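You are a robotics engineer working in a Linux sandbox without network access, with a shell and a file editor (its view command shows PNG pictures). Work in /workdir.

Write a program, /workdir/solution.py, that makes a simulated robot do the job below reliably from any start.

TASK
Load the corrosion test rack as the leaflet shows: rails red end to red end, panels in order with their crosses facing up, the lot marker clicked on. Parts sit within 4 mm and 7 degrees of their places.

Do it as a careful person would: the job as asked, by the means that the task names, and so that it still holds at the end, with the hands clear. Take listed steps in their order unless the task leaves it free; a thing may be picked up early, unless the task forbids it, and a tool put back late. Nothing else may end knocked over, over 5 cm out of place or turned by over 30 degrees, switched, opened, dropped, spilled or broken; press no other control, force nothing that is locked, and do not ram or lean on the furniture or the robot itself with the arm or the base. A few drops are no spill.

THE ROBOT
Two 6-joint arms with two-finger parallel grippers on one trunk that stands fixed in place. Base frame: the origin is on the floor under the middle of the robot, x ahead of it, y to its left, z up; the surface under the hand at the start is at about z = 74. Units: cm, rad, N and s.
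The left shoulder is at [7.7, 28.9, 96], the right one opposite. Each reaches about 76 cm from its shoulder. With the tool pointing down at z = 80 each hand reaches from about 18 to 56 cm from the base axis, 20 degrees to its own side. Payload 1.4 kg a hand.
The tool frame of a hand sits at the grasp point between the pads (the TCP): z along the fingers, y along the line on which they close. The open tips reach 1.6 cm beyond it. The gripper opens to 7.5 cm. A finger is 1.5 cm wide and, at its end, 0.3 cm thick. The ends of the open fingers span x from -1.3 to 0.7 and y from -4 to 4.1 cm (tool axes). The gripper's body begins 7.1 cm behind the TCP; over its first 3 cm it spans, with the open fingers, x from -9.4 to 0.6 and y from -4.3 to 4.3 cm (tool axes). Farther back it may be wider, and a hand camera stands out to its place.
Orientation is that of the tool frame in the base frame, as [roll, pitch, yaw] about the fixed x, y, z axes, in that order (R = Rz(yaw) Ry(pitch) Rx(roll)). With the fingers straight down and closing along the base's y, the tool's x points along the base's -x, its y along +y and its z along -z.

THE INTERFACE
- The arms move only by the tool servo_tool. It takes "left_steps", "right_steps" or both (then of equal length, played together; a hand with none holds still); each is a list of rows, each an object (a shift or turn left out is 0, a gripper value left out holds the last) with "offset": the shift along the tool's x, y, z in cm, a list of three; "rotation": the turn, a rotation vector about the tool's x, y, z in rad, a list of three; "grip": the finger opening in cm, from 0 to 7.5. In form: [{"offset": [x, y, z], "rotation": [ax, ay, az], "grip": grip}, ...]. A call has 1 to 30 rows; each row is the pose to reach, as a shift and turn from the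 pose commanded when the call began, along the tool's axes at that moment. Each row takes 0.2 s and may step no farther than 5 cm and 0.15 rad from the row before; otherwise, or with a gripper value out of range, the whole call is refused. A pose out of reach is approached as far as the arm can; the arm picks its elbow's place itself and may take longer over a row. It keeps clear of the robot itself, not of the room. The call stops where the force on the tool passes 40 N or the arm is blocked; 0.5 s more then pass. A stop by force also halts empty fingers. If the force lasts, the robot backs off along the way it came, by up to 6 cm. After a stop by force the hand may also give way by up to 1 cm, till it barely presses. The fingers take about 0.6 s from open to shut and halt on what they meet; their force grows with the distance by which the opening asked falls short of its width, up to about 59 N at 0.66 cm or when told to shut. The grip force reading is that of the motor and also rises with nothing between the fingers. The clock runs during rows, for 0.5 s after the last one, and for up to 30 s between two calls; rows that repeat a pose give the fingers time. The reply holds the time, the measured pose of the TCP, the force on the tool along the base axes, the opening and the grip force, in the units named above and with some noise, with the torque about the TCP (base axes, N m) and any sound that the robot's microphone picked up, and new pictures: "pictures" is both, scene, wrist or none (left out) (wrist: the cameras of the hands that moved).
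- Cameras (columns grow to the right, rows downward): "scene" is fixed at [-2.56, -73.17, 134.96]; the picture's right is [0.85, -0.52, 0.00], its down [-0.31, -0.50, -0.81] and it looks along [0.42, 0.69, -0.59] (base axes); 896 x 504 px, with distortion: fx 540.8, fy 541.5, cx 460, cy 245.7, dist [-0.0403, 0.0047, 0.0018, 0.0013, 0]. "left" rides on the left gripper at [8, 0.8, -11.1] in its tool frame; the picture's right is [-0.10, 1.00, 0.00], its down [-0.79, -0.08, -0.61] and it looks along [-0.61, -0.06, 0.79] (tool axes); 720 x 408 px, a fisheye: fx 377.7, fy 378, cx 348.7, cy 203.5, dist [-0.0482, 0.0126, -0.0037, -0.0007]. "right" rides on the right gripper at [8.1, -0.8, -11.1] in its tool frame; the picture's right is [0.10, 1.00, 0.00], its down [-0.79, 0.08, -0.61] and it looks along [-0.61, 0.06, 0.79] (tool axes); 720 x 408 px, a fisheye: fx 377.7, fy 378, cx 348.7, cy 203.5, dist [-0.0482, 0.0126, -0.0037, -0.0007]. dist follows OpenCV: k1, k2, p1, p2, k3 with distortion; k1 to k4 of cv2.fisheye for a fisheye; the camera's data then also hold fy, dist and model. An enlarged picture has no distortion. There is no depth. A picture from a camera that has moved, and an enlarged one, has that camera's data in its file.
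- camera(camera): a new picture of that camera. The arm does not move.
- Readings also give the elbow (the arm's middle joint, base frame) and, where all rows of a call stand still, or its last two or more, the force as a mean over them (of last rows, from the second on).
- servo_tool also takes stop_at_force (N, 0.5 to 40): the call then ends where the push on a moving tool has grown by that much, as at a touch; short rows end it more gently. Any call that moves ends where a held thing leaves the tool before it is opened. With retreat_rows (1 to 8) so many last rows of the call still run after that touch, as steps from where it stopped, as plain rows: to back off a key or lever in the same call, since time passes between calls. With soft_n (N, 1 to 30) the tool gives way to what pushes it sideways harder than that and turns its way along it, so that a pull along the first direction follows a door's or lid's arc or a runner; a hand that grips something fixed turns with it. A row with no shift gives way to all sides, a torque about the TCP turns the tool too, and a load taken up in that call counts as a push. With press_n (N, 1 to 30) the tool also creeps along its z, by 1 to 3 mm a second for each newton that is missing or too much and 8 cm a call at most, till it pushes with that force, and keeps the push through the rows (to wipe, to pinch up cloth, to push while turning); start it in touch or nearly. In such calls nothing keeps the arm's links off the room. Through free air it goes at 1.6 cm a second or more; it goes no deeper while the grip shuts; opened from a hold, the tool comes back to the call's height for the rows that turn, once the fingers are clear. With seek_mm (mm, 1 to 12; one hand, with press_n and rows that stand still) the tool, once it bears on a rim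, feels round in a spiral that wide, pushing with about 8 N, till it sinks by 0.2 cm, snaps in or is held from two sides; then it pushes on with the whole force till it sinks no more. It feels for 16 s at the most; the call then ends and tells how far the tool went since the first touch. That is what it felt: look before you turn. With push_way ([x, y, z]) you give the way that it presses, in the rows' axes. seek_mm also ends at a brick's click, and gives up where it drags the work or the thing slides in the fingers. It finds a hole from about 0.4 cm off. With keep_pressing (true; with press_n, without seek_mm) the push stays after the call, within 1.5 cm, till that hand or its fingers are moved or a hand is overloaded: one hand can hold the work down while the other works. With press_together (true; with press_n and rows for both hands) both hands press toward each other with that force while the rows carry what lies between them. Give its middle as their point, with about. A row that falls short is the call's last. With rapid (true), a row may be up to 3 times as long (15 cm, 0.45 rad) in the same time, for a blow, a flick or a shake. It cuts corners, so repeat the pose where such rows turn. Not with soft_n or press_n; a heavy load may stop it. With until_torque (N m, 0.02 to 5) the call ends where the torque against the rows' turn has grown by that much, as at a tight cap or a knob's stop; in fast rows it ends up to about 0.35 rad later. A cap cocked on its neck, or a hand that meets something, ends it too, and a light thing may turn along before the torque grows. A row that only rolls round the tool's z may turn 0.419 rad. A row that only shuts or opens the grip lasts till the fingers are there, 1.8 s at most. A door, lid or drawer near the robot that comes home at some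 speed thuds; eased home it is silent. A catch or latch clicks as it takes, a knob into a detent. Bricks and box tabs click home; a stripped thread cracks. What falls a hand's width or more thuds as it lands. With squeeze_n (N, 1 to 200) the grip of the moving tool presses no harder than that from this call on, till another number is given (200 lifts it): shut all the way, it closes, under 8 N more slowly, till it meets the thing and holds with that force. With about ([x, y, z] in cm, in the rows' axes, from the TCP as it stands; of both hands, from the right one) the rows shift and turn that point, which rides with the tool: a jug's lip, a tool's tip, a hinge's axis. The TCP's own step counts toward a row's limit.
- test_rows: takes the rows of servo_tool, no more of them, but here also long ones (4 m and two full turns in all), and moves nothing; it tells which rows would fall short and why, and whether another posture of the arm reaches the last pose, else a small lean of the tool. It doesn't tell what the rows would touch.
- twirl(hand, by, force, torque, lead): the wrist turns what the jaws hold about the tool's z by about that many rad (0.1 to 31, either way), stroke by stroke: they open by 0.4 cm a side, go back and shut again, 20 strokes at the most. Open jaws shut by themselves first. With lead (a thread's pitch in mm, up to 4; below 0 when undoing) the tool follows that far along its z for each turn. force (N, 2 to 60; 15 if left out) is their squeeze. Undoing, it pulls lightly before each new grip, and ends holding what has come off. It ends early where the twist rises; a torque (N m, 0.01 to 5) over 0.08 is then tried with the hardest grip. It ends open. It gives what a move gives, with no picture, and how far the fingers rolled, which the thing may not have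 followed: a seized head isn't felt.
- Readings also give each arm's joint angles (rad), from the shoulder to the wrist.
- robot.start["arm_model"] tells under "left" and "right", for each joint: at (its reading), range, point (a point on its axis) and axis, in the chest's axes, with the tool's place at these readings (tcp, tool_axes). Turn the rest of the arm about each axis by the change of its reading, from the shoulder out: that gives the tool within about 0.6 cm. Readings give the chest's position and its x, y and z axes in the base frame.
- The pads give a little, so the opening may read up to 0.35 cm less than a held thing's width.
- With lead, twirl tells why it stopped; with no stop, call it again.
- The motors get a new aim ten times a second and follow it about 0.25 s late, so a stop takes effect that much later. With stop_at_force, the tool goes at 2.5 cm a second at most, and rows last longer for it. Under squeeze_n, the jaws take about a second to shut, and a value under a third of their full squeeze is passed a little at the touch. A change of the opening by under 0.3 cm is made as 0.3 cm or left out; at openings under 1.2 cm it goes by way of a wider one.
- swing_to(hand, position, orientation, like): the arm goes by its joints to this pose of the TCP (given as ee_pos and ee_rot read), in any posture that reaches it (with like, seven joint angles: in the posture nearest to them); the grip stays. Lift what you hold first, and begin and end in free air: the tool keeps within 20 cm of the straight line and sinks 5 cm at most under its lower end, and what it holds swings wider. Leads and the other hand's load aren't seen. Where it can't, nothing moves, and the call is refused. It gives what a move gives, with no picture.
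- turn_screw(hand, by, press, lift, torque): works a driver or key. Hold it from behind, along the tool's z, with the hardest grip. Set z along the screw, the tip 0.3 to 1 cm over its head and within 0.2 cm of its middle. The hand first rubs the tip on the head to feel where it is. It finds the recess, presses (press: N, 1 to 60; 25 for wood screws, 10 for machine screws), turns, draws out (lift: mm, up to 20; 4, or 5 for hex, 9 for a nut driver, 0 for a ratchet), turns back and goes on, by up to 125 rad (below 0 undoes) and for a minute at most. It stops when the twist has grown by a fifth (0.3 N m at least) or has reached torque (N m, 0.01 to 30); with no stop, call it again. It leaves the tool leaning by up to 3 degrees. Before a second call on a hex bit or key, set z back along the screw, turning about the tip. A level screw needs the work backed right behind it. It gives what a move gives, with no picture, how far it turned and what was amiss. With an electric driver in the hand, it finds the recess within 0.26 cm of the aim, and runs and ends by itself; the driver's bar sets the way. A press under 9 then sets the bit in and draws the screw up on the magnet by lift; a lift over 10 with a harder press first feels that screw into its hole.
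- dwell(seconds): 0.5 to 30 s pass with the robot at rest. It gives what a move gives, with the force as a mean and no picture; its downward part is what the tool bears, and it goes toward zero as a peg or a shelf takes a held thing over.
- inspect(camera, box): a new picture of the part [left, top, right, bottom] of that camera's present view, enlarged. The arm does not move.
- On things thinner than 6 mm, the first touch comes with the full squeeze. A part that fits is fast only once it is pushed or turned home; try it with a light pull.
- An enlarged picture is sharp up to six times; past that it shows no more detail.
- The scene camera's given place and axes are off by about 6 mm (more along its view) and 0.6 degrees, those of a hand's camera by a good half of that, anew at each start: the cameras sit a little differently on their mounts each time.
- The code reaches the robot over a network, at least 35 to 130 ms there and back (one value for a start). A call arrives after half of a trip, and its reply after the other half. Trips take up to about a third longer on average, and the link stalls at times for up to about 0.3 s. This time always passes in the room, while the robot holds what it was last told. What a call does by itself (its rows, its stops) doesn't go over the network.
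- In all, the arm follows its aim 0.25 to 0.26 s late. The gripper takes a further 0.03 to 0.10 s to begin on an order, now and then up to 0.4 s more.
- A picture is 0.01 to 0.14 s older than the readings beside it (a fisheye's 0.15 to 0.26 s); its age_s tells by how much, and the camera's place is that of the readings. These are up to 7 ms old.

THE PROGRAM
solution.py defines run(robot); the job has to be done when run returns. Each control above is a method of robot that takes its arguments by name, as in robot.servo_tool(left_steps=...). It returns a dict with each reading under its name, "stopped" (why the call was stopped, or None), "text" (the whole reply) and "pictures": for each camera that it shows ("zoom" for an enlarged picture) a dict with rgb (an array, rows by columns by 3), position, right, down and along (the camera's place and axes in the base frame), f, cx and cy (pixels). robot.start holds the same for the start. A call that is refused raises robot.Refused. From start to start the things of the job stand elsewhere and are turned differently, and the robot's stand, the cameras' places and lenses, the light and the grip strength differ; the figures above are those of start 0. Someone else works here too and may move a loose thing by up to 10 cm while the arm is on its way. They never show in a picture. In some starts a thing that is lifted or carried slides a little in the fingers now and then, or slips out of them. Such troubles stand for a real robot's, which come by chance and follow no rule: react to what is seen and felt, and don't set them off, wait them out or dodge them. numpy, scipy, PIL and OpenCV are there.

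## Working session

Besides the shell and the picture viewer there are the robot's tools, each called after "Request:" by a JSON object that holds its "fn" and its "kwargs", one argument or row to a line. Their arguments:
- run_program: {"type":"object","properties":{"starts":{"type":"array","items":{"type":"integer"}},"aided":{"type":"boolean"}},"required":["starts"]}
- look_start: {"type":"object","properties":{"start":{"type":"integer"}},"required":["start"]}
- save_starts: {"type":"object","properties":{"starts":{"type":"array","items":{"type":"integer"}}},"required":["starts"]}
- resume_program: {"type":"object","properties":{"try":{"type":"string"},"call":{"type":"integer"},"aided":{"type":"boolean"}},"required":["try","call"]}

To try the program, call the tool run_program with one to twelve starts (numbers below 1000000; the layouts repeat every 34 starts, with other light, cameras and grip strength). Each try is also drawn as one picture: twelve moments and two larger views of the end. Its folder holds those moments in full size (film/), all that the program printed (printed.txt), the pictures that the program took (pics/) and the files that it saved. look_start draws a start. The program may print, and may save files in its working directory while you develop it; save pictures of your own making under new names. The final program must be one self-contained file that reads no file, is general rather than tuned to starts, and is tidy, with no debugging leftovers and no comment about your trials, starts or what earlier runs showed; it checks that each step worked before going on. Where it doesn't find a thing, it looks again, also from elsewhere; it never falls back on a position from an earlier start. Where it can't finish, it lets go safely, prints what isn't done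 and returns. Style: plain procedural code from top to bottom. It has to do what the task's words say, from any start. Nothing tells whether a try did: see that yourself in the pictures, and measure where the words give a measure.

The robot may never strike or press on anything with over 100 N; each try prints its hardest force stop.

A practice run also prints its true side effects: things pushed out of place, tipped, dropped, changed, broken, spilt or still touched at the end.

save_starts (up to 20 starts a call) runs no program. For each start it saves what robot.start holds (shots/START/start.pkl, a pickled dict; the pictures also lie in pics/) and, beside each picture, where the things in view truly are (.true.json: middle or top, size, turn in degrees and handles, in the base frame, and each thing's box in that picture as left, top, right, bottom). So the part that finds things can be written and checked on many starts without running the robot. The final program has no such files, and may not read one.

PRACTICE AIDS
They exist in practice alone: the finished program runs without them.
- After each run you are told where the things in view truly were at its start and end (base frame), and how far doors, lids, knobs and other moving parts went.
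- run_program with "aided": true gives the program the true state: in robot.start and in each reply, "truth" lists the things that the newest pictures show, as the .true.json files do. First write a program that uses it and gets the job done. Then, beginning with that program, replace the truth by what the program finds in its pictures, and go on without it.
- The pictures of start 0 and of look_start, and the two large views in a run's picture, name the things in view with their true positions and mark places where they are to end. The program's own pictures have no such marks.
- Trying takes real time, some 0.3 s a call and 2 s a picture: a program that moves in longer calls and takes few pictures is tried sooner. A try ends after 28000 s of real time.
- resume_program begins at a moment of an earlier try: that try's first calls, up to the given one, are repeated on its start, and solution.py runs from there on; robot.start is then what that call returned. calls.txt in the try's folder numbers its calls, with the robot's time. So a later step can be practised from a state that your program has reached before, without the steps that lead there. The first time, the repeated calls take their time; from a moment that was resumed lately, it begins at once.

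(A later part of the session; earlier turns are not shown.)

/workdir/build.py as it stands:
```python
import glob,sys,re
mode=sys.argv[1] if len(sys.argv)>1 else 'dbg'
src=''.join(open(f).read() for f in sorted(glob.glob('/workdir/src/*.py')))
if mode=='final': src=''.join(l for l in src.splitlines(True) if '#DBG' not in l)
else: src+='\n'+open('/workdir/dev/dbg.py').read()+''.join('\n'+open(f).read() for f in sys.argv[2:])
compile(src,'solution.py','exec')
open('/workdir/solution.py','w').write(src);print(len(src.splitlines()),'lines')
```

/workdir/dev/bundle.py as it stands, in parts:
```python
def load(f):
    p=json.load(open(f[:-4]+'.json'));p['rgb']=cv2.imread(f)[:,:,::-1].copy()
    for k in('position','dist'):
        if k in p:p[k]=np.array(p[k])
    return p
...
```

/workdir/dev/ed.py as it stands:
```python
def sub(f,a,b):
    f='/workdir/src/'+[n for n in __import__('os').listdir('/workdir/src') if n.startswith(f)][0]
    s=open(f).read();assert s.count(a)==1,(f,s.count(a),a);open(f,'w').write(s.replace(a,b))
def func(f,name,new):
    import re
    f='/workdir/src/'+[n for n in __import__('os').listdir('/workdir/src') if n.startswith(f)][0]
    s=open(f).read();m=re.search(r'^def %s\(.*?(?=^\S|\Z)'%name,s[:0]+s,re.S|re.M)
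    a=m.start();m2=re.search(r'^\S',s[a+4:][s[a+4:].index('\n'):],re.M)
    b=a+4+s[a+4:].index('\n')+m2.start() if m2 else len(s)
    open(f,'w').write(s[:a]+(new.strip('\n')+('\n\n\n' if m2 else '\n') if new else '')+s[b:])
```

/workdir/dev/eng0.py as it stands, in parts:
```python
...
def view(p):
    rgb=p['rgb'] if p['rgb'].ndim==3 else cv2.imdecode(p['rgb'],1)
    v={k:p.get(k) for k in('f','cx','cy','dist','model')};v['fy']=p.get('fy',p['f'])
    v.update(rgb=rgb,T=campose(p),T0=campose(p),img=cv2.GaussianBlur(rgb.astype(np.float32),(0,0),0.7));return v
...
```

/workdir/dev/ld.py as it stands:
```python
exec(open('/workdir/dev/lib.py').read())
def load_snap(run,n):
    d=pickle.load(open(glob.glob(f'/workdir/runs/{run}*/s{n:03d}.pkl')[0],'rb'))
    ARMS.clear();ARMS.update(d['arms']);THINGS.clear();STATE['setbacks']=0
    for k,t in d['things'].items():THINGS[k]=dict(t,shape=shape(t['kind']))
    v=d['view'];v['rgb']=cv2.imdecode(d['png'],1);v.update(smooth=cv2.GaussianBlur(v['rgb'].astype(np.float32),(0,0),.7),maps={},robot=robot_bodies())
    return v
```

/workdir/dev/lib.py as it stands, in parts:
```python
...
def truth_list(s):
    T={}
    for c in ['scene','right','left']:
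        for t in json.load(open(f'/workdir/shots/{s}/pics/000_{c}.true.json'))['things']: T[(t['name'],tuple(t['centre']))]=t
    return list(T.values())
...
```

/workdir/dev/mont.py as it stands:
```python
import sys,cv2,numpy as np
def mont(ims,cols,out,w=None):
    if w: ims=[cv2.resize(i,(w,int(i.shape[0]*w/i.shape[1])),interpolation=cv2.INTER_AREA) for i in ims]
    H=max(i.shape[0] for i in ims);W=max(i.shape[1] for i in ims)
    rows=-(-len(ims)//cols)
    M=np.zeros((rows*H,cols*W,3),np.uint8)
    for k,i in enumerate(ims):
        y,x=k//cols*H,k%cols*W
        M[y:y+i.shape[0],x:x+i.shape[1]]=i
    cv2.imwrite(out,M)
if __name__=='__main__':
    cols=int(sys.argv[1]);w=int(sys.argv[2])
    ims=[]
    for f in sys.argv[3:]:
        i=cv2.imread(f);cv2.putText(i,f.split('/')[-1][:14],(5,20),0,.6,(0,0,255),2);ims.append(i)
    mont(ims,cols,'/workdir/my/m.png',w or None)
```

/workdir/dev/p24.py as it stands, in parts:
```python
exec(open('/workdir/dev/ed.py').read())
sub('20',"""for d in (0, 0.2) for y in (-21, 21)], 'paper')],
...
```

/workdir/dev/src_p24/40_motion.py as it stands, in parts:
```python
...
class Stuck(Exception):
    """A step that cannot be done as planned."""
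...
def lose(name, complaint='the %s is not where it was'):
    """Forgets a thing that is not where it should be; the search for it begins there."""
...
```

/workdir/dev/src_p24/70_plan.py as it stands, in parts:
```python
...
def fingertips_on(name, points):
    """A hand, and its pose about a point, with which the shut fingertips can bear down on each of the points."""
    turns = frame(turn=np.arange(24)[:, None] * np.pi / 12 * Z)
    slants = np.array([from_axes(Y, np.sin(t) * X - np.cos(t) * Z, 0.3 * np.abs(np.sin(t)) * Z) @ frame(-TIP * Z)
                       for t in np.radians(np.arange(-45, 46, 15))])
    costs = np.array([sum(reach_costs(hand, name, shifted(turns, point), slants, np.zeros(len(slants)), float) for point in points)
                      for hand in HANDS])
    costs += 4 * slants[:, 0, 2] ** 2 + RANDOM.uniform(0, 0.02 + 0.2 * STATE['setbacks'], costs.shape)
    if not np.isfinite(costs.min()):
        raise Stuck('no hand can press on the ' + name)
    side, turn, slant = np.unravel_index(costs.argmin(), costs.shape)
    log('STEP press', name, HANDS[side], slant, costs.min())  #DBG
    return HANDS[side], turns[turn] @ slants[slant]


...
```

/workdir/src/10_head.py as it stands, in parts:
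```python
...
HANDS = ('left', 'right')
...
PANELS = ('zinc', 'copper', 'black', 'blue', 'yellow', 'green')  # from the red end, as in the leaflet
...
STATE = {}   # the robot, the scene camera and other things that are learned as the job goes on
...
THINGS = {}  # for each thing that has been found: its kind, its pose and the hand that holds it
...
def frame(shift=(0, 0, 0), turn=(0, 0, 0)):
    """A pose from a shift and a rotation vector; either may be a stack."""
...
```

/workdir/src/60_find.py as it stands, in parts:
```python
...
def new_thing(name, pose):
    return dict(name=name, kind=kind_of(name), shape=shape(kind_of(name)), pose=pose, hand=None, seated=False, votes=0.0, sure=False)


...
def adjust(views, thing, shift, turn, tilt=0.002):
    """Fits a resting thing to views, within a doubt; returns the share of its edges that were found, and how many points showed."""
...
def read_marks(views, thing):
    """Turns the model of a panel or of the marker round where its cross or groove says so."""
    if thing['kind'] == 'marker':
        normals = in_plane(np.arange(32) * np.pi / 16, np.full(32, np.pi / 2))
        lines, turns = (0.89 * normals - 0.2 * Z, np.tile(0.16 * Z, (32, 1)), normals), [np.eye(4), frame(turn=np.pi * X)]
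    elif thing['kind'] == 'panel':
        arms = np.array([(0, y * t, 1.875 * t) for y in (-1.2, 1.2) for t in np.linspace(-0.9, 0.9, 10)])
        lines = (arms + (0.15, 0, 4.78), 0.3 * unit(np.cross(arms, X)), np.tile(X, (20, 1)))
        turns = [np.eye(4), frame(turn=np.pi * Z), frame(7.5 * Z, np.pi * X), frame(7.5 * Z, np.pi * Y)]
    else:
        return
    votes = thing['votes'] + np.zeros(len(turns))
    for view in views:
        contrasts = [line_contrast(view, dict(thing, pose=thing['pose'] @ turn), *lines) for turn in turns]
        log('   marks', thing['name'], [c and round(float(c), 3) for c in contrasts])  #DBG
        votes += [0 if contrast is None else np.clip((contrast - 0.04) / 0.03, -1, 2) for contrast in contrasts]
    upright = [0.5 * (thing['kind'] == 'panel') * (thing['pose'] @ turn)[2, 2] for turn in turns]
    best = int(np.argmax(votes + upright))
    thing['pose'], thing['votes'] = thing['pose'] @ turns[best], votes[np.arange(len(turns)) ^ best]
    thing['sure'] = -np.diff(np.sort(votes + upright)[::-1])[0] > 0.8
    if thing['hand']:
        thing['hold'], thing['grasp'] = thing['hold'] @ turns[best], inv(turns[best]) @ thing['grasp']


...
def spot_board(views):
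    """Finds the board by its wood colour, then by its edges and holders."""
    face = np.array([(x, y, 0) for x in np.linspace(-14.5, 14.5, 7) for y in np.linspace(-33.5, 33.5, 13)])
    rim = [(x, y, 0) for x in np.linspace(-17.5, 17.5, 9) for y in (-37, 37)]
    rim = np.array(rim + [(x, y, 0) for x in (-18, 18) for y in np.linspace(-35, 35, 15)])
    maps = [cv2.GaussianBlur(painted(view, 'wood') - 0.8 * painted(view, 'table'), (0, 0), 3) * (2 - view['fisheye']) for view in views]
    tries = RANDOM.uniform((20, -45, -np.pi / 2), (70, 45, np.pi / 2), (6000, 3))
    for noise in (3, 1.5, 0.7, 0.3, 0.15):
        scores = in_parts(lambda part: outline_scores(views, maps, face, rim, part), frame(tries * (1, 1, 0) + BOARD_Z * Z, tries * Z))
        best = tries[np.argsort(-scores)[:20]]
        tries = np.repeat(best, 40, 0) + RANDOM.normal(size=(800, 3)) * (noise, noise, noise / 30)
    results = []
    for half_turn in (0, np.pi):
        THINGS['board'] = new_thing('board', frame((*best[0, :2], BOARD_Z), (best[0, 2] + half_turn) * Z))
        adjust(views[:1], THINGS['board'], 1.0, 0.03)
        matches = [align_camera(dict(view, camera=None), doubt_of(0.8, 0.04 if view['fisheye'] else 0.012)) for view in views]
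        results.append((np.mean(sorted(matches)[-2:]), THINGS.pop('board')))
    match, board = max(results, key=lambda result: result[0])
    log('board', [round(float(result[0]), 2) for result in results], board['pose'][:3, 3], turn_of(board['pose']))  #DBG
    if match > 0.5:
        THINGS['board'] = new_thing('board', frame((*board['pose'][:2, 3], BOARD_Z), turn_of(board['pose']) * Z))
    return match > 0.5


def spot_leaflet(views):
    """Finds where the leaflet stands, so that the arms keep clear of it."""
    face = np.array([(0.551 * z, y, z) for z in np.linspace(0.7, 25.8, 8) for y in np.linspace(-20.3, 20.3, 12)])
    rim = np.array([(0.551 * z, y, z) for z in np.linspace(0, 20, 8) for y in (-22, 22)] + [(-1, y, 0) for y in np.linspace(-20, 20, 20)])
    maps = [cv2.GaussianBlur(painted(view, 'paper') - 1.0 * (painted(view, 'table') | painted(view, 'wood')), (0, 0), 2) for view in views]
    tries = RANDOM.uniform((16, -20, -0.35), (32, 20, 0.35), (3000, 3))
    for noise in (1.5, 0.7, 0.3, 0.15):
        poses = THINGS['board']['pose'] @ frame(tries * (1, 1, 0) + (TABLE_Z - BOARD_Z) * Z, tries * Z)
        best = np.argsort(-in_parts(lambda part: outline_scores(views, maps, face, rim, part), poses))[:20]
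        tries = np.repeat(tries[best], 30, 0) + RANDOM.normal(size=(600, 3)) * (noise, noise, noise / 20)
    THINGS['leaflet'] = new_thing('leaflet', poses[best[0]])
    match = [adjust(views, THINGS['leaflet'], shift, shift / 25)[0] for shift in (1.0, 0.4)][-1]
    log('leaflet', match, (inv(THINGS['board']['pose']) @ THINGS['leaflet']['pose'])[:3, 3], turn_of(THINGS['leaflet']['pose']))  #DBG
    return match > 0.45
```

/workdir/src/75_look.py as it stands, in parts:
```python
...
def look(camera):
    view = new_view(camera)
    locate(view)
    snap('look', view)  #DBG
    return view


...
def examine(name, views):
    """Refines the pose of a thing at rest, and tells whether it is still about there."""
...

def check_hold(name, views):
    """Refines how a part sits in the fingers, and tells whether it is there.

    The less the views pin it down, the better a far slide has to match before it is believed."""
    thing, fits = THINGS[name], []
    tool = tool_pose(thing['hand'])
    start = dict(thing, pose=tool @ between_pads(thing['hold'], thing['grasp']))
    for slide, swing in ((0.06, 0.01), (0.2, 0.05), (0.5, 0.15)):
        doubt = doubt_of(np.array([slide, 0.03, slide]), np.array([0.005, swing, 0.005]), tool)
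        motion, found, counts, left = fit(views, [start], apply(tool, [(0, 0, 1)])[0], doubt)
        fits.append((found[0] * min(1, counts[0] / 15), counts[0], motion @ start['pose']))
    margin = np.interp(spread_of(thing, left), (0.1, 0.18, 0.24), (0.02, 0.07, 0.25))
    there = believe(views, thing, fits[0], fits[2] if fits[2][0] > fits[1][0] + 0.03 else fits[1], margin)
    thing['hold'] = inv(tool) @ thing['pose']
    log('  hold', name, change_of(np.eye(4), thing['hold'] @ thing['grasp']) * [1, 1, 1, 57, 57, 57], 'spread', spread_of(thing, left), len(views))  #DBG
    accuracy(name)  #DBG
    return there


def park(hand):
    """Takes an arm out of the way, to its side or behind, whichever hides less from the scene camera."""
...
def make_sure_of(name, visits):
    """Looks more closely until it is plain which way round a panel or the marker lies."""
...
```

View /workdir/my/m.png

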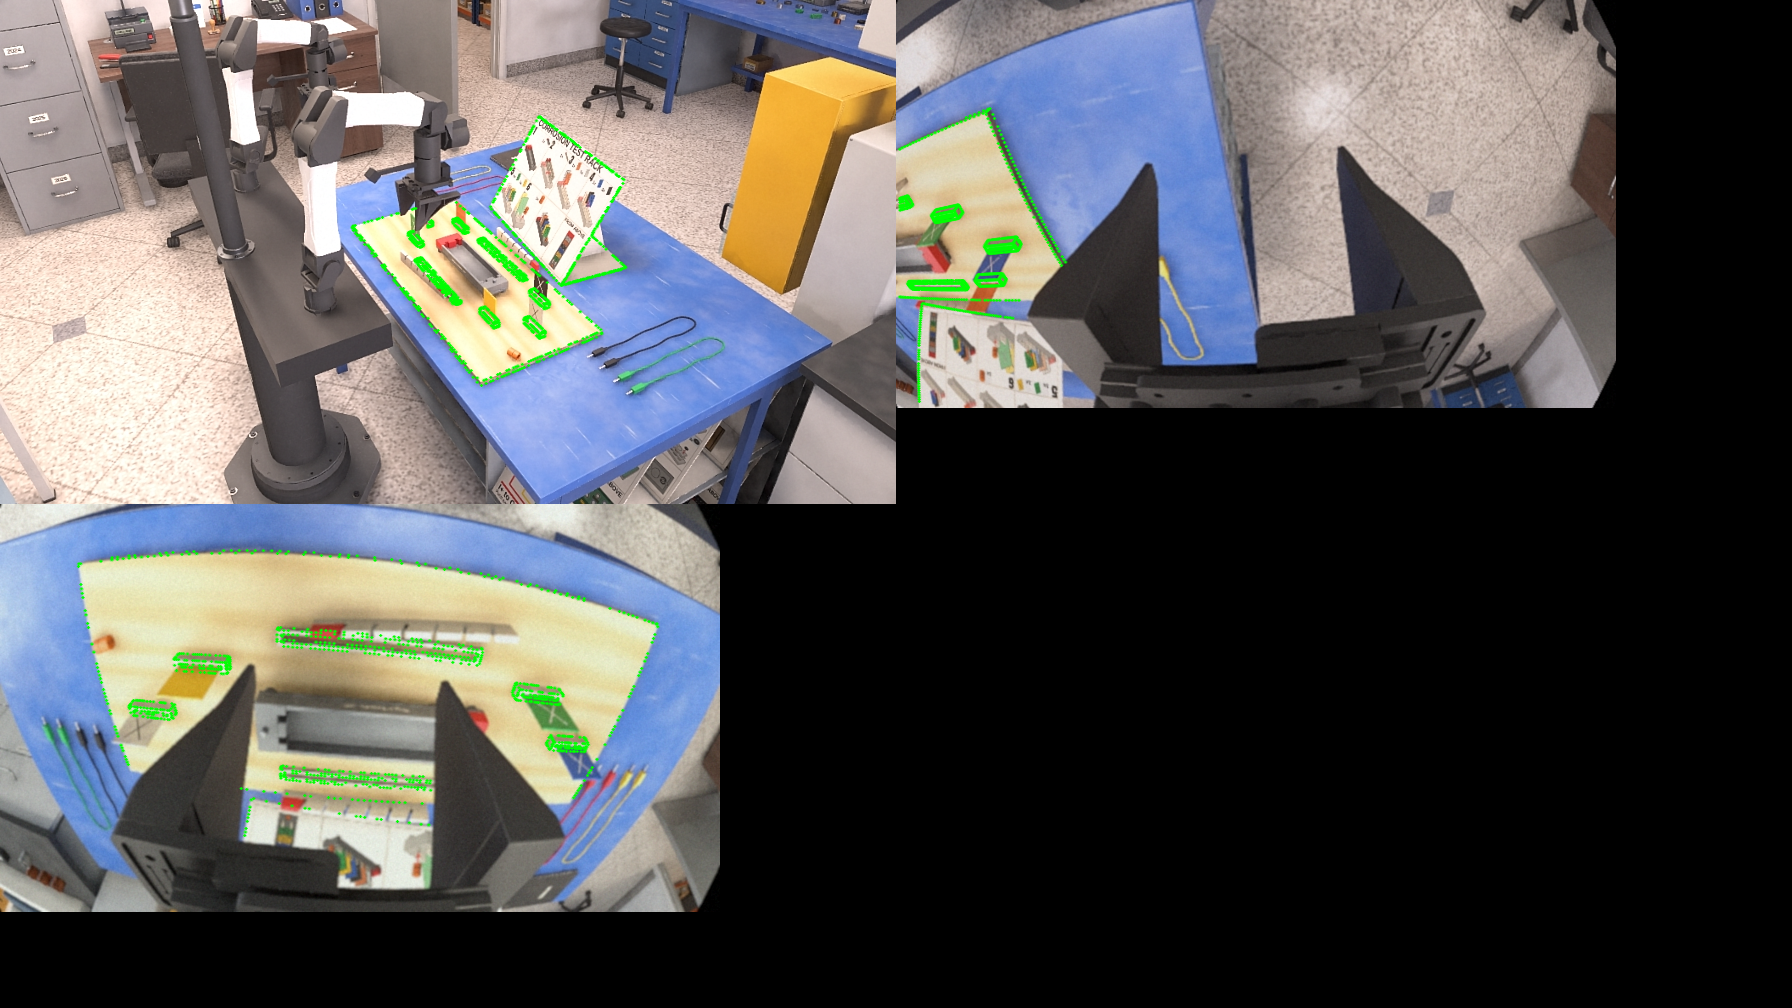

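```bash
cd /workdir && S=$(ls shots | sort -n); A=$(echo "$S" | awk 'NR%2'); B=$(echo "$S" | awk 'NR%2==0'); (OMP_NUM_THREADS=1 python3 dev/t9.py L $A > my/ta.txt 2>&1 & OMP_NUM_THREADS=1 python3 dev/t9.py L $B > my/tb.txt 2>&1; wait); cat my/ta.txt my/tb.txt | sort -n | awk '{printf "%s %s %s %s%s %s | ", $1,$2,$4,$5,$6,$7}'
```

```text
0 [0.73, b1.0 v3t3 leaf0.75/0.7 | 1 [0.66, b0.6 v2t2 leaf0.72 | 2 [0.66, b0.7 v3t3 leaf0.59/0.5 | 3 [0.67, b0.8 v3t3 leaf0.74 | 4 [0.66, b2.0 v3t3 leaf0.67/0.6 | 5 [0.65, b1.2 v3t3 leaf0.67/0.6 | 6 [0.67, b1.3 v3t3 leaf0.71 | 7 [0.67, b1.1 v3t3 leaf0.62/0.4 | 8 [0.68, b1.6 v3t3 leaf0.77 | 9 [0.69, b0.1 v3t3 leaf0.76/0.6 | 10 [0.68, b1.7 v3t3 leaf0.73 | 11 [0.66, b1.3 v3t3 leaf0.74/0.7 | 12 [0.65, b0.9 v3t3 leaf0.72/0.5 | 13 [0.66, b2.6 v2t2 leaf0.77/0.5 | 14 [0.66, b1.1 v3t3 leaf0.73 | 15 [0.73, b0.8 v3t3 leaf0.78 | 16 [0.66, b1.8 v3t3 leaf0.59 | 17 [0.73, b1.0 v3t3 leaf0.56 | 18 [0.65, b2.0 v2t2 leaf0.74/0.5 | 19 [0.68, b0.6 v3t3 leaf0.71 | 20 [0.67, b0.8 v3t3 leaf0.73 | 21 [0.66, b0.4 v3t3 leaf0.79 | 22 [0.7, b1.6 v3t3 leaf0.76/0.5 | 23 [0.64, b0.5 v3t3 leaf0.74 | 24 [0.65, b1.0 v3t3 leaf0.75 | 25 [0.67, b0.2 v3t3 leaf0.66 | 26 [0.68, b0.3 v3t3 leaf0.78 | 27 [0.66, b1.1 v3t3 leaf0.69/0.6 | 28 [0.73, b0.4 v3t3 leaf0.64 | 29 [0.65, b1.8 v3t3 leaf0.72/0.5 | 30 [0.63, b1.2 v3t3 leaf0.68 | 31 [0.66, b1.6 v2t2 leaf0.7 | 32 [0.65, b0.8 v3t3 leaf0.66 | 33 [0.68, b0.9 v3t3 leaf0.73 | 49 [0.68, b0.4 v3t3 leaf0.62 | 55 [0.63, b1.0 v3t3 leaf0.73 | 1000 [0.69, b0.2 v3t3 leaf0.58/0.5 | 1001 [0.71, b2.2 v3t3 leaf0.68 | 1002 [0.64, b1.3 v3t3 leaf0.73 | 1003 [0.74, b1.8 v3t3 leaf0.63 | 1004 [0.67, b0.8 v3t3 leaf0.7/0.7 | 1005 [0.68, b0.5 v3t3 leaf0.71 | 1006 [0.67, b1.0 v3t3 leaf0.74 | 1007 [0.68, b0.8 v2t2 leaf0.68 | 1008 [0.75, b0.7 v3t3 leaf0.68 |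 1009 [0.65, b0.5 v3t3 leaf0.73 | 1010 [0.64, b1.2 v3t3 leaf0.73 | 1011 [0.65, b1.9 v3t3 leaf0.67 | 1012 [0.65, b1.3 v3t3 leaf0.74/0.4 | 1013 [0.67, b0.9 v3t3 leaf0.78/0.5 | 1014 [0.59, b1.8 v3t3 leaf0.76 | 1015 [0.72, b1.8 v3t3 leaf0.76 | 1016 [0.65, b0.4 v3t3 leaf0.72 | 1017 [0.65, b0.8 v3t3 leaf0.67/0.6 | 1018 [0.67, b1.7 v3t3 leaf0.75 | 1019 [0.67, b1.5 v3t3 leaf0.71 | 1020 [0.72, b0.4 v3t3 leaf0.68/0.8 | 1021 [0.69, b0.3 v3t3 leaf0.73 | 1022 [0.65, b1.8 v3t3 leaf0.67/0.7 | 1023 [0.68, b1.4 v3t3 leaf0.72 | 1024 [0.67, b0.6 v3t3 leaf0.84/0.5 | 1025 [0.73, b0.6 v3t3 leaf0.7 | 1026 [0.67, b0.3 v3t3 leaf0.8/0.6 | 1027 [0.69, b1.1 v3t3 leaf0.44/6.8 | 1028 [0.64, b2.0 v3t3 leaf0.82 | 1029 [0.67, b1.1 v3t3 leaf0.81/0.6 | 1030 [0.66, b1.0 v2t2 leaf0.72/0.5 | 1031 [0.63, b2.7 v3t3 leaf0.67/0.4 | 1032 [0.64, b2.7 v3t3 leaf0.69/0.5 | 1033 [0.7, b1.9 v2t2 leaf0.74 | 1034 [0.65, b1.2 v3t3 leaf0.76 | 1035 [0.72, b1.4 v2t2 leaf0.65 | 1036 [0.64, b1.3 v3t3 leaf0.71 | 1037 [0.71, b0.2 v3t3 leaf0.67/0.6 | 1038 [0.67, b1.1 v3t3 leaf0.58/0.7 | 1039 [0.69, b0.1 v3t3 leaf0.77 | 1040 [0.67, b0.1 v3t3 leaf0.69 | 1041 [0.66, b1.4 v3t3 leaf0.67 | 1042 [0.73, b1.4 v3t3 leaf0.72 | 1043 [0.63, b1.5 v3t3 leaf0.74 | 1044 [0.62, b0.7 v2t2 leaf0.58 | 1045 [0.65, b1.3 v3t3 leaf0.83/0.5 | 1046 [0.68, b0.9 v3t3 leaf0.71/0.6 | 1047 [0.65, b1.7 v3t3 leaf0.65 | 1048 [0.72, b0.9 v3t3 leaf0.79 | 1049 [0.68, b0.7 v3t3 leaf0.67/0.4 | 1050 [0.63, b1.6 v3t3 leaf0.62 | 1051 [0.65, b0.7 v3t3 leaf0.79/0.7 | 1052 [0.66, b1.0 v3t3 leaf0.63 | 1053 [0.67, b0.6 v3t3 leaf0.75 | 1054 [0.7, b2.1 v3t3 leaf0.64 | 1055 [0.63, b1.9 v2t2 leaf0.83 | 1056 [0.68, b1.0 v3t3 leaf0.63/0.6 | 1057 [0.67, b1.0 v3t3 leaf0.76 | 1058 [0.66, b1.0 v3t3 leaf0.76/0.5 | 
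```

```bash
cd /workdir && python3 dev/t9.py vL 1027 | tail -2 && python3 -c "
import cv2;im=cv2.imread('my/m.png');cv2.imwrite('my/m.png',cv2.resize(im,None,fx=.7,fy=.7,interpolation=cv2.INTER_AREA))"
```

```text
tint right [-0.01  0.01  0.  ] 1382
leaflet 0.75 [20.63 10.34 -1.17] [ 0.    0.   -0.07]
```

View /workdir/my/m.png

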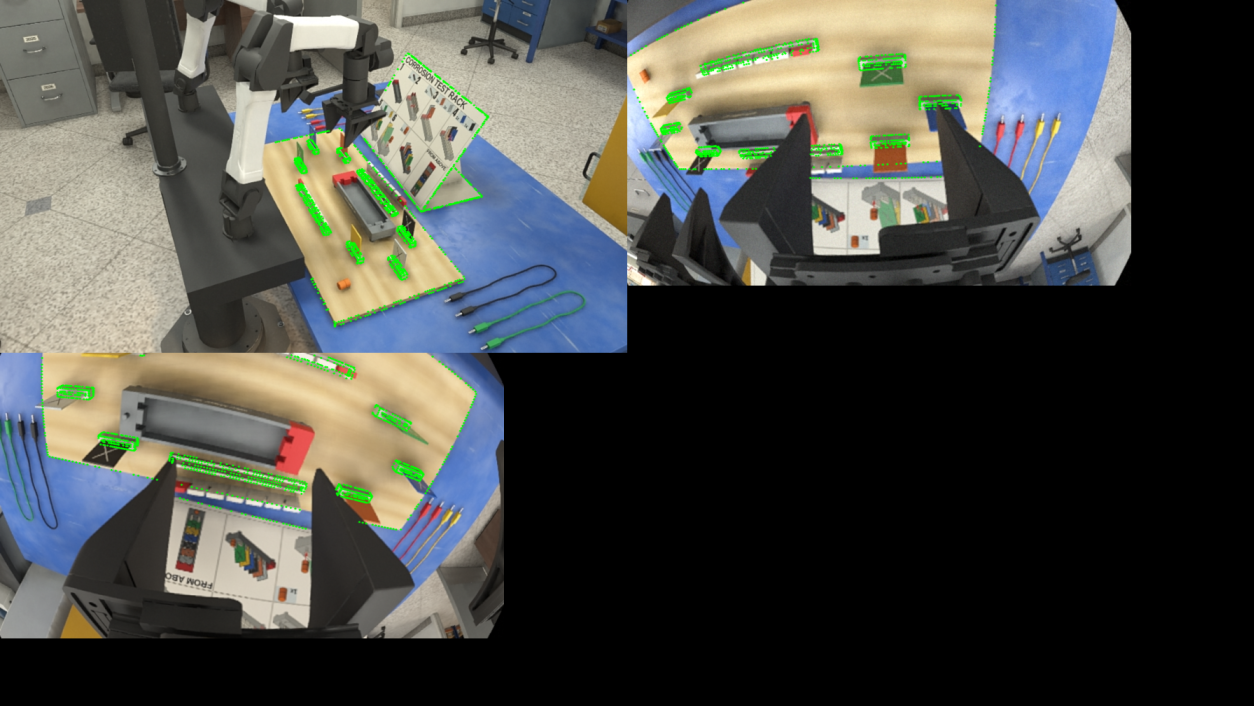

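```bash
cd /workdir && cat > dev/p25.py <<'E'
exec(open('/workdir/dev/ed.py').read())
sub('60',"""    THINGS['leaflet'] = new_thing('leaflet', poses[best[0]])
    match = [adjust(views, THINGS['leaflet'], shift, shift / 25)[0] for shift in (1.0, 0.4)][-1]
""","""    results = []
    for aside in (0, -3, 3, -6, 6):
        leaflet = new_thing('leaflet', poses[best[0]] @ frame(aside * Y))
        results.append(([adjust(views, leaflet, shift, shift / 25)[0] for shift in (1.2, 0.4)][-1], leaflet))
    match, THINGS['leaflet'] = max(results, key=lambda result: result[0])
""")
sub('60',"""    return match > 0.45
""","""    return match > 0.55
""")
sub('60',"so that the arms keep clear of it.","so that the arms keep clear of it, and tells whether it showed well.")
sub('75',"""    spot_leaflet(views)
    for hand in HANDS:
        park(hand)
    views = [view for view in views if view['fisheye']] + [look('scene')]
""","""    leaflet_seen = spot_leaflet(views)
    for hand in HANDS:
        park(hand)
    views = [view for view in views if view['fisheye']] + [look('scene')]
    if not leaflet_seen:
        spot_leaflet(views)
""")
sub('70',"""    if not np.isfinite(costs.min()):
        raise Stuck('no hand can press on the ' + name)
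""","""    if not np.isfinite(costs.min()):
        lose(name, 'no hand can press on the %s')
""")
E
python3 dev/p25.py; S=$(ls shots | sort -n); A=$(echo "$S" | awk 'NR%2'); B=$(echo "$S" | awk 'NR%2==0'); (OMP_NUM_THREADS=1 timeout 570 python3 dev/t9.py L $A > my/ta.txt 2>&1 & OMP_NUM_THREADS=1 timeout 570 python3 dev/t9.py L $B > my/tb.txt 2>&1; wait); cat my/ta.txt my/tb.txt | sort -n | awk '{printf "%s %s %s | ", $1,$7,$8}'
```

```text
0 leaf0.75/0.7 4s | 1 leaf0.72 5s | 2 leaf0.59/0.5 4s | 3 leaf0.74 4s | 4 leaf0.66/0.6 5s | 5 leaf0.67/0.7 5s | 6 leaf0.71 4s | 7 leaf0.62/0.4 5s | 8 leaf0.77 4s | 9 leaf0.76/0.6 4s | 10 leaf0.72 4s | 11 leaf0.75/0.7 4s | 12 leaf0.73/0.5 5s | 13 leaf0.77/0.5 3s | 14 leaf0.72 5s | 15 leaf0.78 5s | 16 leaf0.63 4s | 17 leaf0.57 4s | 18 leaf0.75/0.5 5s | 19 leaf0.72 4s | 20 leaf0.72 4s | 21 leaf0.79 4s | 22 leaf0.76/0.5 4s | 23 leaf0.75 4s | 24 leaf0.73 5s | 25 leaf0.66 4s | 26 leaf0.78 4s | 27 leaf0.69/0.6 4s | 28 leaf0.64 4s | 29 leaf0.72/0.5 4s | 30 leaf0.71 4s | 31 leaf0.73 5s | 32 leaf0.67 5s | 33 leaf0.73 4s | 49 leaf0.62 4s | 55 leaf0.74 5s | 1000 leaf0.58/0.4 4s | 1001 leaf0.68 4s | 1002 leaf0.72 4s | 1003 leaf0.64 5s | 1004 leaf0.69/0.7 4s | 1005 leaf0.71 4s | 1006 leaf0.74 4s | 1007 leaf0.69 4s | 1008 leaf0.68 4s | 1009 leaf0.74 5s | 1010 leaf0.76 4s | 1011 leaf0.67 4s | 1012 leaf0.73/0.4 5s | 1013 leaf0.78/0.5 4s | 1014 leaf0.79 4s | 1015 leaf0.76 4s | 1016 leaf0.71 5s | 1017 leaf0.68/0.6 6s | 1018 leaf0.76 4s | 1019 leaf0.71 4s | 1020 leaf0.68/0.8 4s | 1021 leaf0.72 5s | 1022 leaf0.68/0.7 5s | 1023 leaf0.72 5s | 1024 leaf0.83/0.5 5s | 1025 leaf0.71 5s | 1026 leaf0.81/0.6 4s | 1027 leaf0.76/0.5 4s | 1028 leaf0.82 4s | 1029 leaf0.81/0.6 4s | 1030 leaf0.74/0.6 4s | 1031 leaf0.67/0.4 4s | 1032 leaf0.68/0.5 5s | 1033 leaf0.75 3s |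 1034 leaf0.76 4s | 1035 leaf0.64 4s | 1036 leaf0.71 5s | 1037 leaf0.67/0.6 4s | 1038 leaf0.57/0.7 4s | 1039 leaf0.77 4s | 1040 leaf0.68 4s | 1041 leaf0.67 4s | 1042 leaf0.72 5s | 1043 leaf0.75 5s | 1044 leaf0.64 5s | 1045 leaf0.84/0.5 4s | 1046 leaf0.71/0.6 4s | 1047 leaf0.58 4s | 1048 leaf0.79 4s | 1049 leaf0.67/0.4 5s | 1050 leaf0.61 6s | 1051 leaf0.79/0.6 4s | 1052 leaf0.63 4s | 1053 leaf0.75 5s | 1054 leaf0.64 4s | 1055 leaf0.8 4s | 1056 leaf0.64/0.6 4s | 1057 leaf0.76 4s | 1058 leaf0.74/0.6 5s | 
```

```bash
cd /workdir && S=$(ls shots | sort -n); A=$(echo "$S" | awk 'NR%2'); B=$(echo "$S" | awk 'NR%2==0'); (OMP_NUM_THREADS=1 python3 dev/t9.py q $A > my/ta.txt 2>&1 & OMP_NUM_THREADS=1 python3 dev/t9.py q $B > my/tb.txt 2>&1; wait); cat my/ta.txt my/tb.txt | sort -n | awk 'NF>8{$2=$3=$4=$6=$7="";print}' | tr -s ' '
```

```text
Still running in the background as job /tmp/bash_jobs.1000/53047fc837c5 (pid 6868).
```

```bash
cat /tmp/bash_jobs.1000/53047fc837c5/stdout
```

```text
13 v2 black:0.0/180 MISSING-marker 13s
30 v3 MISSING-second rail 13s
31 v2 MISSING-marker 13s
55 v2 MISSING-yellow 12s
1005 v3 second rail:0.3/14? 19s
1006 v3 MISSING-second rail 17s
1047 v3 MISSING-marker 18s
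1051 v3 marker:0.8/147? 19s
1055 v2 MISSING-marker 10s
```

```bash
cd /workdir && python3 dev/t9.py v 13 | grep 'marks black'; for r in runs/02[4-9]* runs/03[0-3]*; do grep -h THING $r/log.txt | awk '$1<40' | grep 'zinc\|copper\|black\|blue\|yellow\|green\|marker' | sed 's/\[[^]]*\] *\[[^]]*\]//' ; done | awk '{$1=$2="";print}' | tr -d '[]' | python3 -c "
import sys,collections
import numpy as np
c=collections.Counter()
for l in sys.stdin:
    p=l.split();v=np.array(list(map(float,p[2:])))
    if len(v)==4: c[p[0],p[1],int(round(v[0]-v[1]))]+=1
    else: c[p[0],p[1],int(round(v[0]-v[-1]))]+=1
for n in 'zinc copper black blue yellow green marker'.split(): print(n,sorted((k[2],k[1][0],v) for k,v in c.items() if k[0]==n))
"
```

```text
   marks black [None, None, None, None]
   marks black [None, 0.009, None, 0.021]
zinc [(2, 'F', 1), (2, 'T', 9), (4, 'T', 3), (5, 'T', 1), (6, 'T', 12), (8, 'T', 6)]
copper [(2, 'T', 8), (3, 'T', 16), (4, 'T', 5), (5, 'T', 3)]
black [(0, 'F', 1), (2, 'T', 1), (4, 'T', 16), (6, 'T', 10), (8, 'T', 4)]
blue [(2, 'T', 6), (4, 'T', 9), (6, 'T', 7), (8, 'T', 9), (10, 'T', 1)]
yellow [(0, 'F', 2), (1, 'T', 6), (2, 'T', 7), (3, 'T', 10), (4, 'T', 7)]
green [(0, 'F', 2), (2, 'T', 5), (4, 'T', 9), (6, 'T', 8), (7, 'T', 1), (8, 'T', 7)]
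marker [(1, 'T', 1), (2, 'T', 1), (3, 'T', 24), (5, 'T', 1), (6, 'T', 5)]grep: runs/024_start85/log.txt: No such file or directory
grep: runs/025_start24/log.txt: No such file or directory
```

```bash
cd /workdir && python3 -c "
import cv2;im=cv2.imread('my/m.png');print(im.shape);cv2.imwrite('my/m.png',im[:504])"; python3 - <<'E'
import os;os.chdir('/workdir')
exec(open('dev/lib.py').read())
for t in truth_list(13):
    if 'panel' in t['name'] or 'board' in t['name']: print(t['name'],t['centre'],t['yaw'])
E
```

```text
(504, 1792, 3)
panel rack base [42.7, -13.0, 77.4] -88.0
zinc plated test panel [42.7, -46.5, 78.9] -178.0
copper plated test panel [48.4, -0.3, 78.9] 2.0
black oxide test panel [49.5, -38.3, 78.9] -178.0
blue painted test panel [41.2, 7.5, 78.9] -178.0
yellow painted test panel [35.5, -38.7, 78.9] 2.0
green painted test panel [34.4, -0.7, 78.9] -178.0
corrosion test kit board [38.9, -19.6, 75.3] -88.0
```

View /workdir/my/m.png

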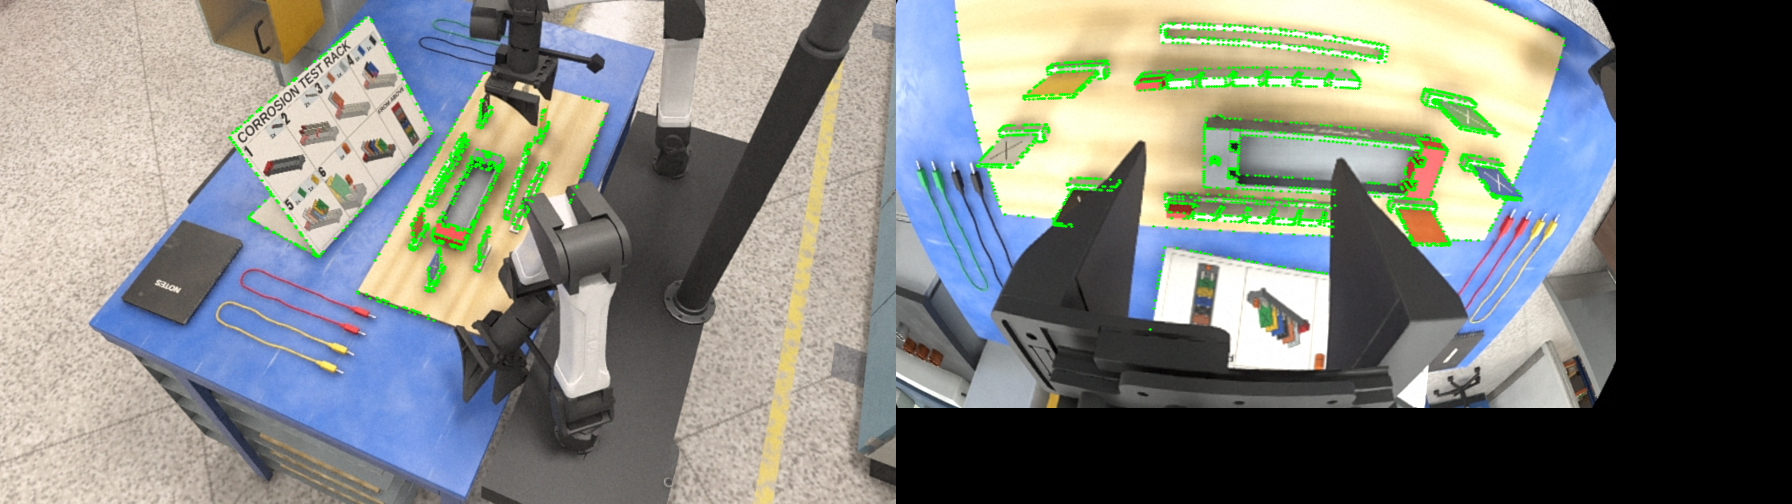

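```bash
cd /workdir && cat > dev/t35.py <<'E'
exec(open('/workdir/dev/ld.py').read())
import os
L=[]
def log(*a,**k): L.append(a)
for r in sys.argv[1:]:
    out=[]
    for l in open(f'runs/{r}/log.txt'):
        p=l.split()
        if len(p)>3 and p[1]=='snap' and p[3]=='zoom':
            n=int(p[2]);d=pickle.load(open(f'runs/{r}/s{n:03d}.pkl','rb'))
            held=[k for k,t in d['things'].items() if t['hand'] and k in PANELS]
            if not held: continue
            v=load_snap(r,n);t=THINGS[held[0]];STATE['last seen']=[]
            accuracy=lambda n:0
            ok=check_hold(held[0],[v]);read_marks([v],t)
            c=[a for a in L if a[0].strip()=='marks'][-1][2]
            out.append('%s:%s%s'%(held[0][:3],'' if ok else '!',','.join('-' if x is None else '%.2f'%x for x in c)))
    print(r,*out,flush=True)
E
python3 dev/t35.py 033_start35 033_start38 033_start41 033_start48 033_start60 033_start108 033_start120 030_start126 030_start123 030_start71 030_start102 030_start79 030_start86 030_start88
```

```text
033_start35 zin:-,0.00,-,0.00 cop:0.43,-,0.00,- cop:0.51,-,0.01,- bla:-,0.01,-,0.01 blu:0.57,-,0.01,- yel:-,0.03,-,0.02 gre:0.54,-,0.01,-
033_start38 zin:-,0.01,-,0.00 cop:-,0.03,-,0.01 bla:-,0.03,-,0.05 blu:0.45,-,0.00,- yel:-,0.02,-,0.03 gre:0.52,-,0.00,-
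033_start41 zin:-,0.01,-,0.00 cop:-,0.01,-,0.03 bla:-,0.02,-,0.02 blu:0.52,-,0.01,- yel:-,0.01,-,0.02 gre:!-,0.01,-,0.02
033_start48 zin:-,0.01,-,0.01 cop:-,0.01,-,0.01 bla:-,0.02,-,0.01 blu:0.49,-,0.00,- yel:-,0.02,-,0.01 gre:0.44,-,0.01,-
033_start60 zin:-,0.01,-,0.01 cop:-,0.01,-,0.01 bla:-,0.03,-,0.03 blu:0.44,-,0.00,- yel:-,0.01,-,0.01 gre:0.56,-,0.01,-
033_start108 zin:-,0.01,-,0.00 cop:-,0.01,-,0.01 bla:-,0.03,-,0.01 blu:0.45,-,0.01,- yel:-,0.01,-,0.01 gre:0.64,-,0.01,-
033_start120 zin:0.68,-,0.01,- cop:-,-,-,0.01 cop:0.42,-,0.01,- bla:1.11,-,0.01,- blu:0.60,-,0.00,- blu:0.55,-,0.01,- yel:0.67,-,0.00,- yel:0.63,-,0.01,- gre:0.55,-,0.01,-
030_start126 zin:0.77,-,0.00,- cop:0.34,-,0.01,- cop:0.52,-,0.00,- yel:-,-,-,- yel:0.33,-,0.00,- yel:0.35,-,0.00,- bla:1.08,-,0.01,- bla:1.18,-,0.01,- blu:0.56,-,0.01,- yel:0.46,-,0.00,- gre:0.61,-,0.01,-
030_start123 zin:-,0.01,-,0.01 cop:0.51,-,0.01,- cop:-,0.02,-,0.03 yel:-,0.02,-,0.01 bla:0.84,-,0.02,- blu:0.58,-,0.01,- yel:-,0.03,-,0.02 gre:0.36,-,0.01,-
030_start71 zin:0.53,-,0.00,- cop:0.33,-,0.00,- cop:0.41,-,0.00,- bla:-,0.01,-,0.01 bla:1.02,-,0.01,- blu:-,0.01,-,0.02 yel:0.59,-,0.01,- gre:0.70,-,0.01,-
030_start102 zin:-,0.01,-,0.01 cop:-,0.02,-,0.01 bla:-,0.04,-,0.05 blu:0.40,-,0.00,- yel:-,0.03,-,0.01 gre:0.69,-,0.00,-
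030_start79 zin:-,0.01,-,0.01 cop:-,0.01,-,0.02 bla:-,0.01,-,0.02 blu:0.42,-,0.00,- yel:-,0.02,-,0.01 gre:0.60,-,0.01,-
030_start86 zin:0.54,-,0.00,- cop:-,0.01,-,0.01 cop:0.41,-,0.01,- bla:1.05,-,0.01,- blu:-,0.01,-,0.00 blu:0.58,-,0.01,- yel:0.57,-,0.01,- yel:0.58,-,0.01,- gre:-,0.01,-,0.01
030_start88 zin:0.59,-,0.01,- cop:-,0.01,-,0.01 bla:1.13,-,0.01,- blu:-,0.00,-,0.01 yel:0.50,-,0.00,- gre:0.70,-,0.01,-
```

```bash
cd /workdir && cat > dev/p26.py <<'E'
exec(open('/workdir/dev/ed.py').read())
sub('60',"upright = [0.5 * (thing['kind'] == 'panel') *","upright = [0.8 * (thing['kind'] == 'panel') *")
sub('60',"[::-1])[0] > 0.8","[::-1])[0] > 1.3")
sub('80',"""        check_hold(name, views)
        if examine('base', views) is False:
""","""        if check_hold(name, views) and stage == 1 and kind == 'panel':
            read_marks(views[1:], thing)
            make_sure_of(name, 1)
        if examine('base', views) is False:
""")
E
python3 dev/p26.py; python3 build.py dbg; ./ev 033_start35 2>&1 | head -5; cat ev; for s in 35 38; do grep -B14 'SETBACK' runs/033_start$s/log.txt | grep -v 'snap\|locate' | cut -c1-170; done
```

```text
2352 lines
Traceback (most recent call last):
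  File "/workdir/./ev", line 4, in <module>
    L=[re.sub(r' cpu.*','',l.rstrip()) for l in open(glob.glob('/workdir/runs/%s_start%s/log.txt'%(sys.argv[1],sys.argv[2]))[0])]
                                                                                                               ~~~~~~~~^^^
IndexError: list index out of range
#!/usr/bin/env python3
# ev RUN S [n] [which...]: the n log lines before each setback
import sys,re,glob
L=[re.sub(r' cpu.*','',l.rstrip()) for l in open(glob.glob('/workdir/runs/%s_start%s/log.txt'%(sys.argv[1],sys.argv[2]))[0])]
L=[l for l in L if re.search('STEP|SETBACK|match (?!base)|hold |ACC|stage|inserted|snap|seat check|TEXT|closing|search|guess',l)]
n=int(sys.argv[3]) if len(sys.argv)>3 else 12;k=0
for i,l in enumerate(L):
    if 'SETBACK' in l:
        if len(sys.argv)<5 or str(k) in sys.argv[4:]:
            out=[]
            for x in L[max(0,i-n):i+1]:
                x=re.sub(r' +',' ',x.strip());x=re.sub(r' baseerr.*| colours [\d.]+ \d+','',x)
                if ' snap ' in x:out.append('%s s%s%s'%(x.split()[0],x.split()[2],x.split()[4][0]+'z'*('zoom' in x)))
                else:out.append('  '+x.split(' ',1)[1][:150 if 'TEXT' not in x else 260])
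            print('\n'.join(out),'\n')
        k+=1
 336.0   match copper edges 0.51 0.49 52.0 colours 0.75 67 [0.   0.   0.01 0.01 0.   0.  ]
 336.0   hold copper [-0.05 -0.    0.07 -0.01  3.38  0.02] spread 0.52 1
 336.0   match base edges 0.75 0.75 155.0 colours 1.0 4 [-0.   -0.01  0.    0.    0.    0.01]
 336.0 stage 4 [-0.02  0.03  0.12] [-0.05  0.06  0.2 ] error 0.04
 337.7   servo left 2 F [0.3 0.2 0.1] op 4.92 lag [-0.04 -0.02  0.09 -0.08  0.1  -0.05]
 339.1   servo left 3 F [-2.9  3.5  3.1] op 4.92 lag [-0.01  0.03  0.38 -0.1   0.35  0.  ]
 340.4   servo left 3 F [0.5 3.1 6.3] op 4.92 lag [ 0.08 -0.25  0.79 -1.35  0.09 -0.41]
 340.4   match copper edges 0.51 0.54 46.0 colours 0.48 48 [ 0.    0.   -0.    0.04  0.01  0.  ]
 340.4   hold copper [-0.05 -0.    0.07 -0.01  3.43  0.01] spread 0.65 1
 340.4   match base edges 0.53 0.62 184.0 colours 1.0 4 [ 0.03 -0.44  0.    0.    0.    0.47]
 340.4 inserted [0.04 0.07 1.5 ] [ 0.26 -1.58 -0.31]
 343.3   servo left 8 F [ 0.  -1.5 -2.8] op 4.92 lag [ 0.02 -0.03 -0.2   0.15  0.22 -0.07]
 343.3 SETBACK the copper did not go in
 150.1 grip right 0 None op 0.73 F [-0.1  0.1  0.5] 52.2
 152.9   servo right 10 F [ 3.   0.8 -1.7] op 0.7 lag [-0.02 -0.01 -0.12 -0.01  0.    0.02]
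 152.9   match second rail edges 0.34 0.48 110.4 colours 0.93 44 [ 0.   -0.   -0.   -0.   -0.03 -0.02]
 152.9   hold second rail [ 0.02  0.    0.07 -0.   -0.02 -0.  ] spread 0.25 1
 152.9 STEP second rail place right 0.35 None 
 160.0   servo right 28 F [ 1.   0.6 -1.5] op 0.7 lag [-0.08  0.11 -0.06 -0.23  0.23 -0.29]
 161.8   servo right 5 F [-0.4  0.8  1.3] op 0.7 lag [-0.06  0.01  0.04  0.19 -0.04 -0.09]
 161.8   match second rail edges 0.47 0.82 112.0 colours 0.85 48 [ 0.   -0.33 -1.2  -3.16 -0.01 -0.05]
 161.8   hold second rail [0.2  0.   0.93 0.   3.14 0.06] spread 0.22 1
 161.8   match base edges 0.72 0.72 379.0 colours 1.0 28 [-0.01 -0.    0.    0.    0.    0.03]
 161.8 SETBACK the second rail or the base has shifted
```

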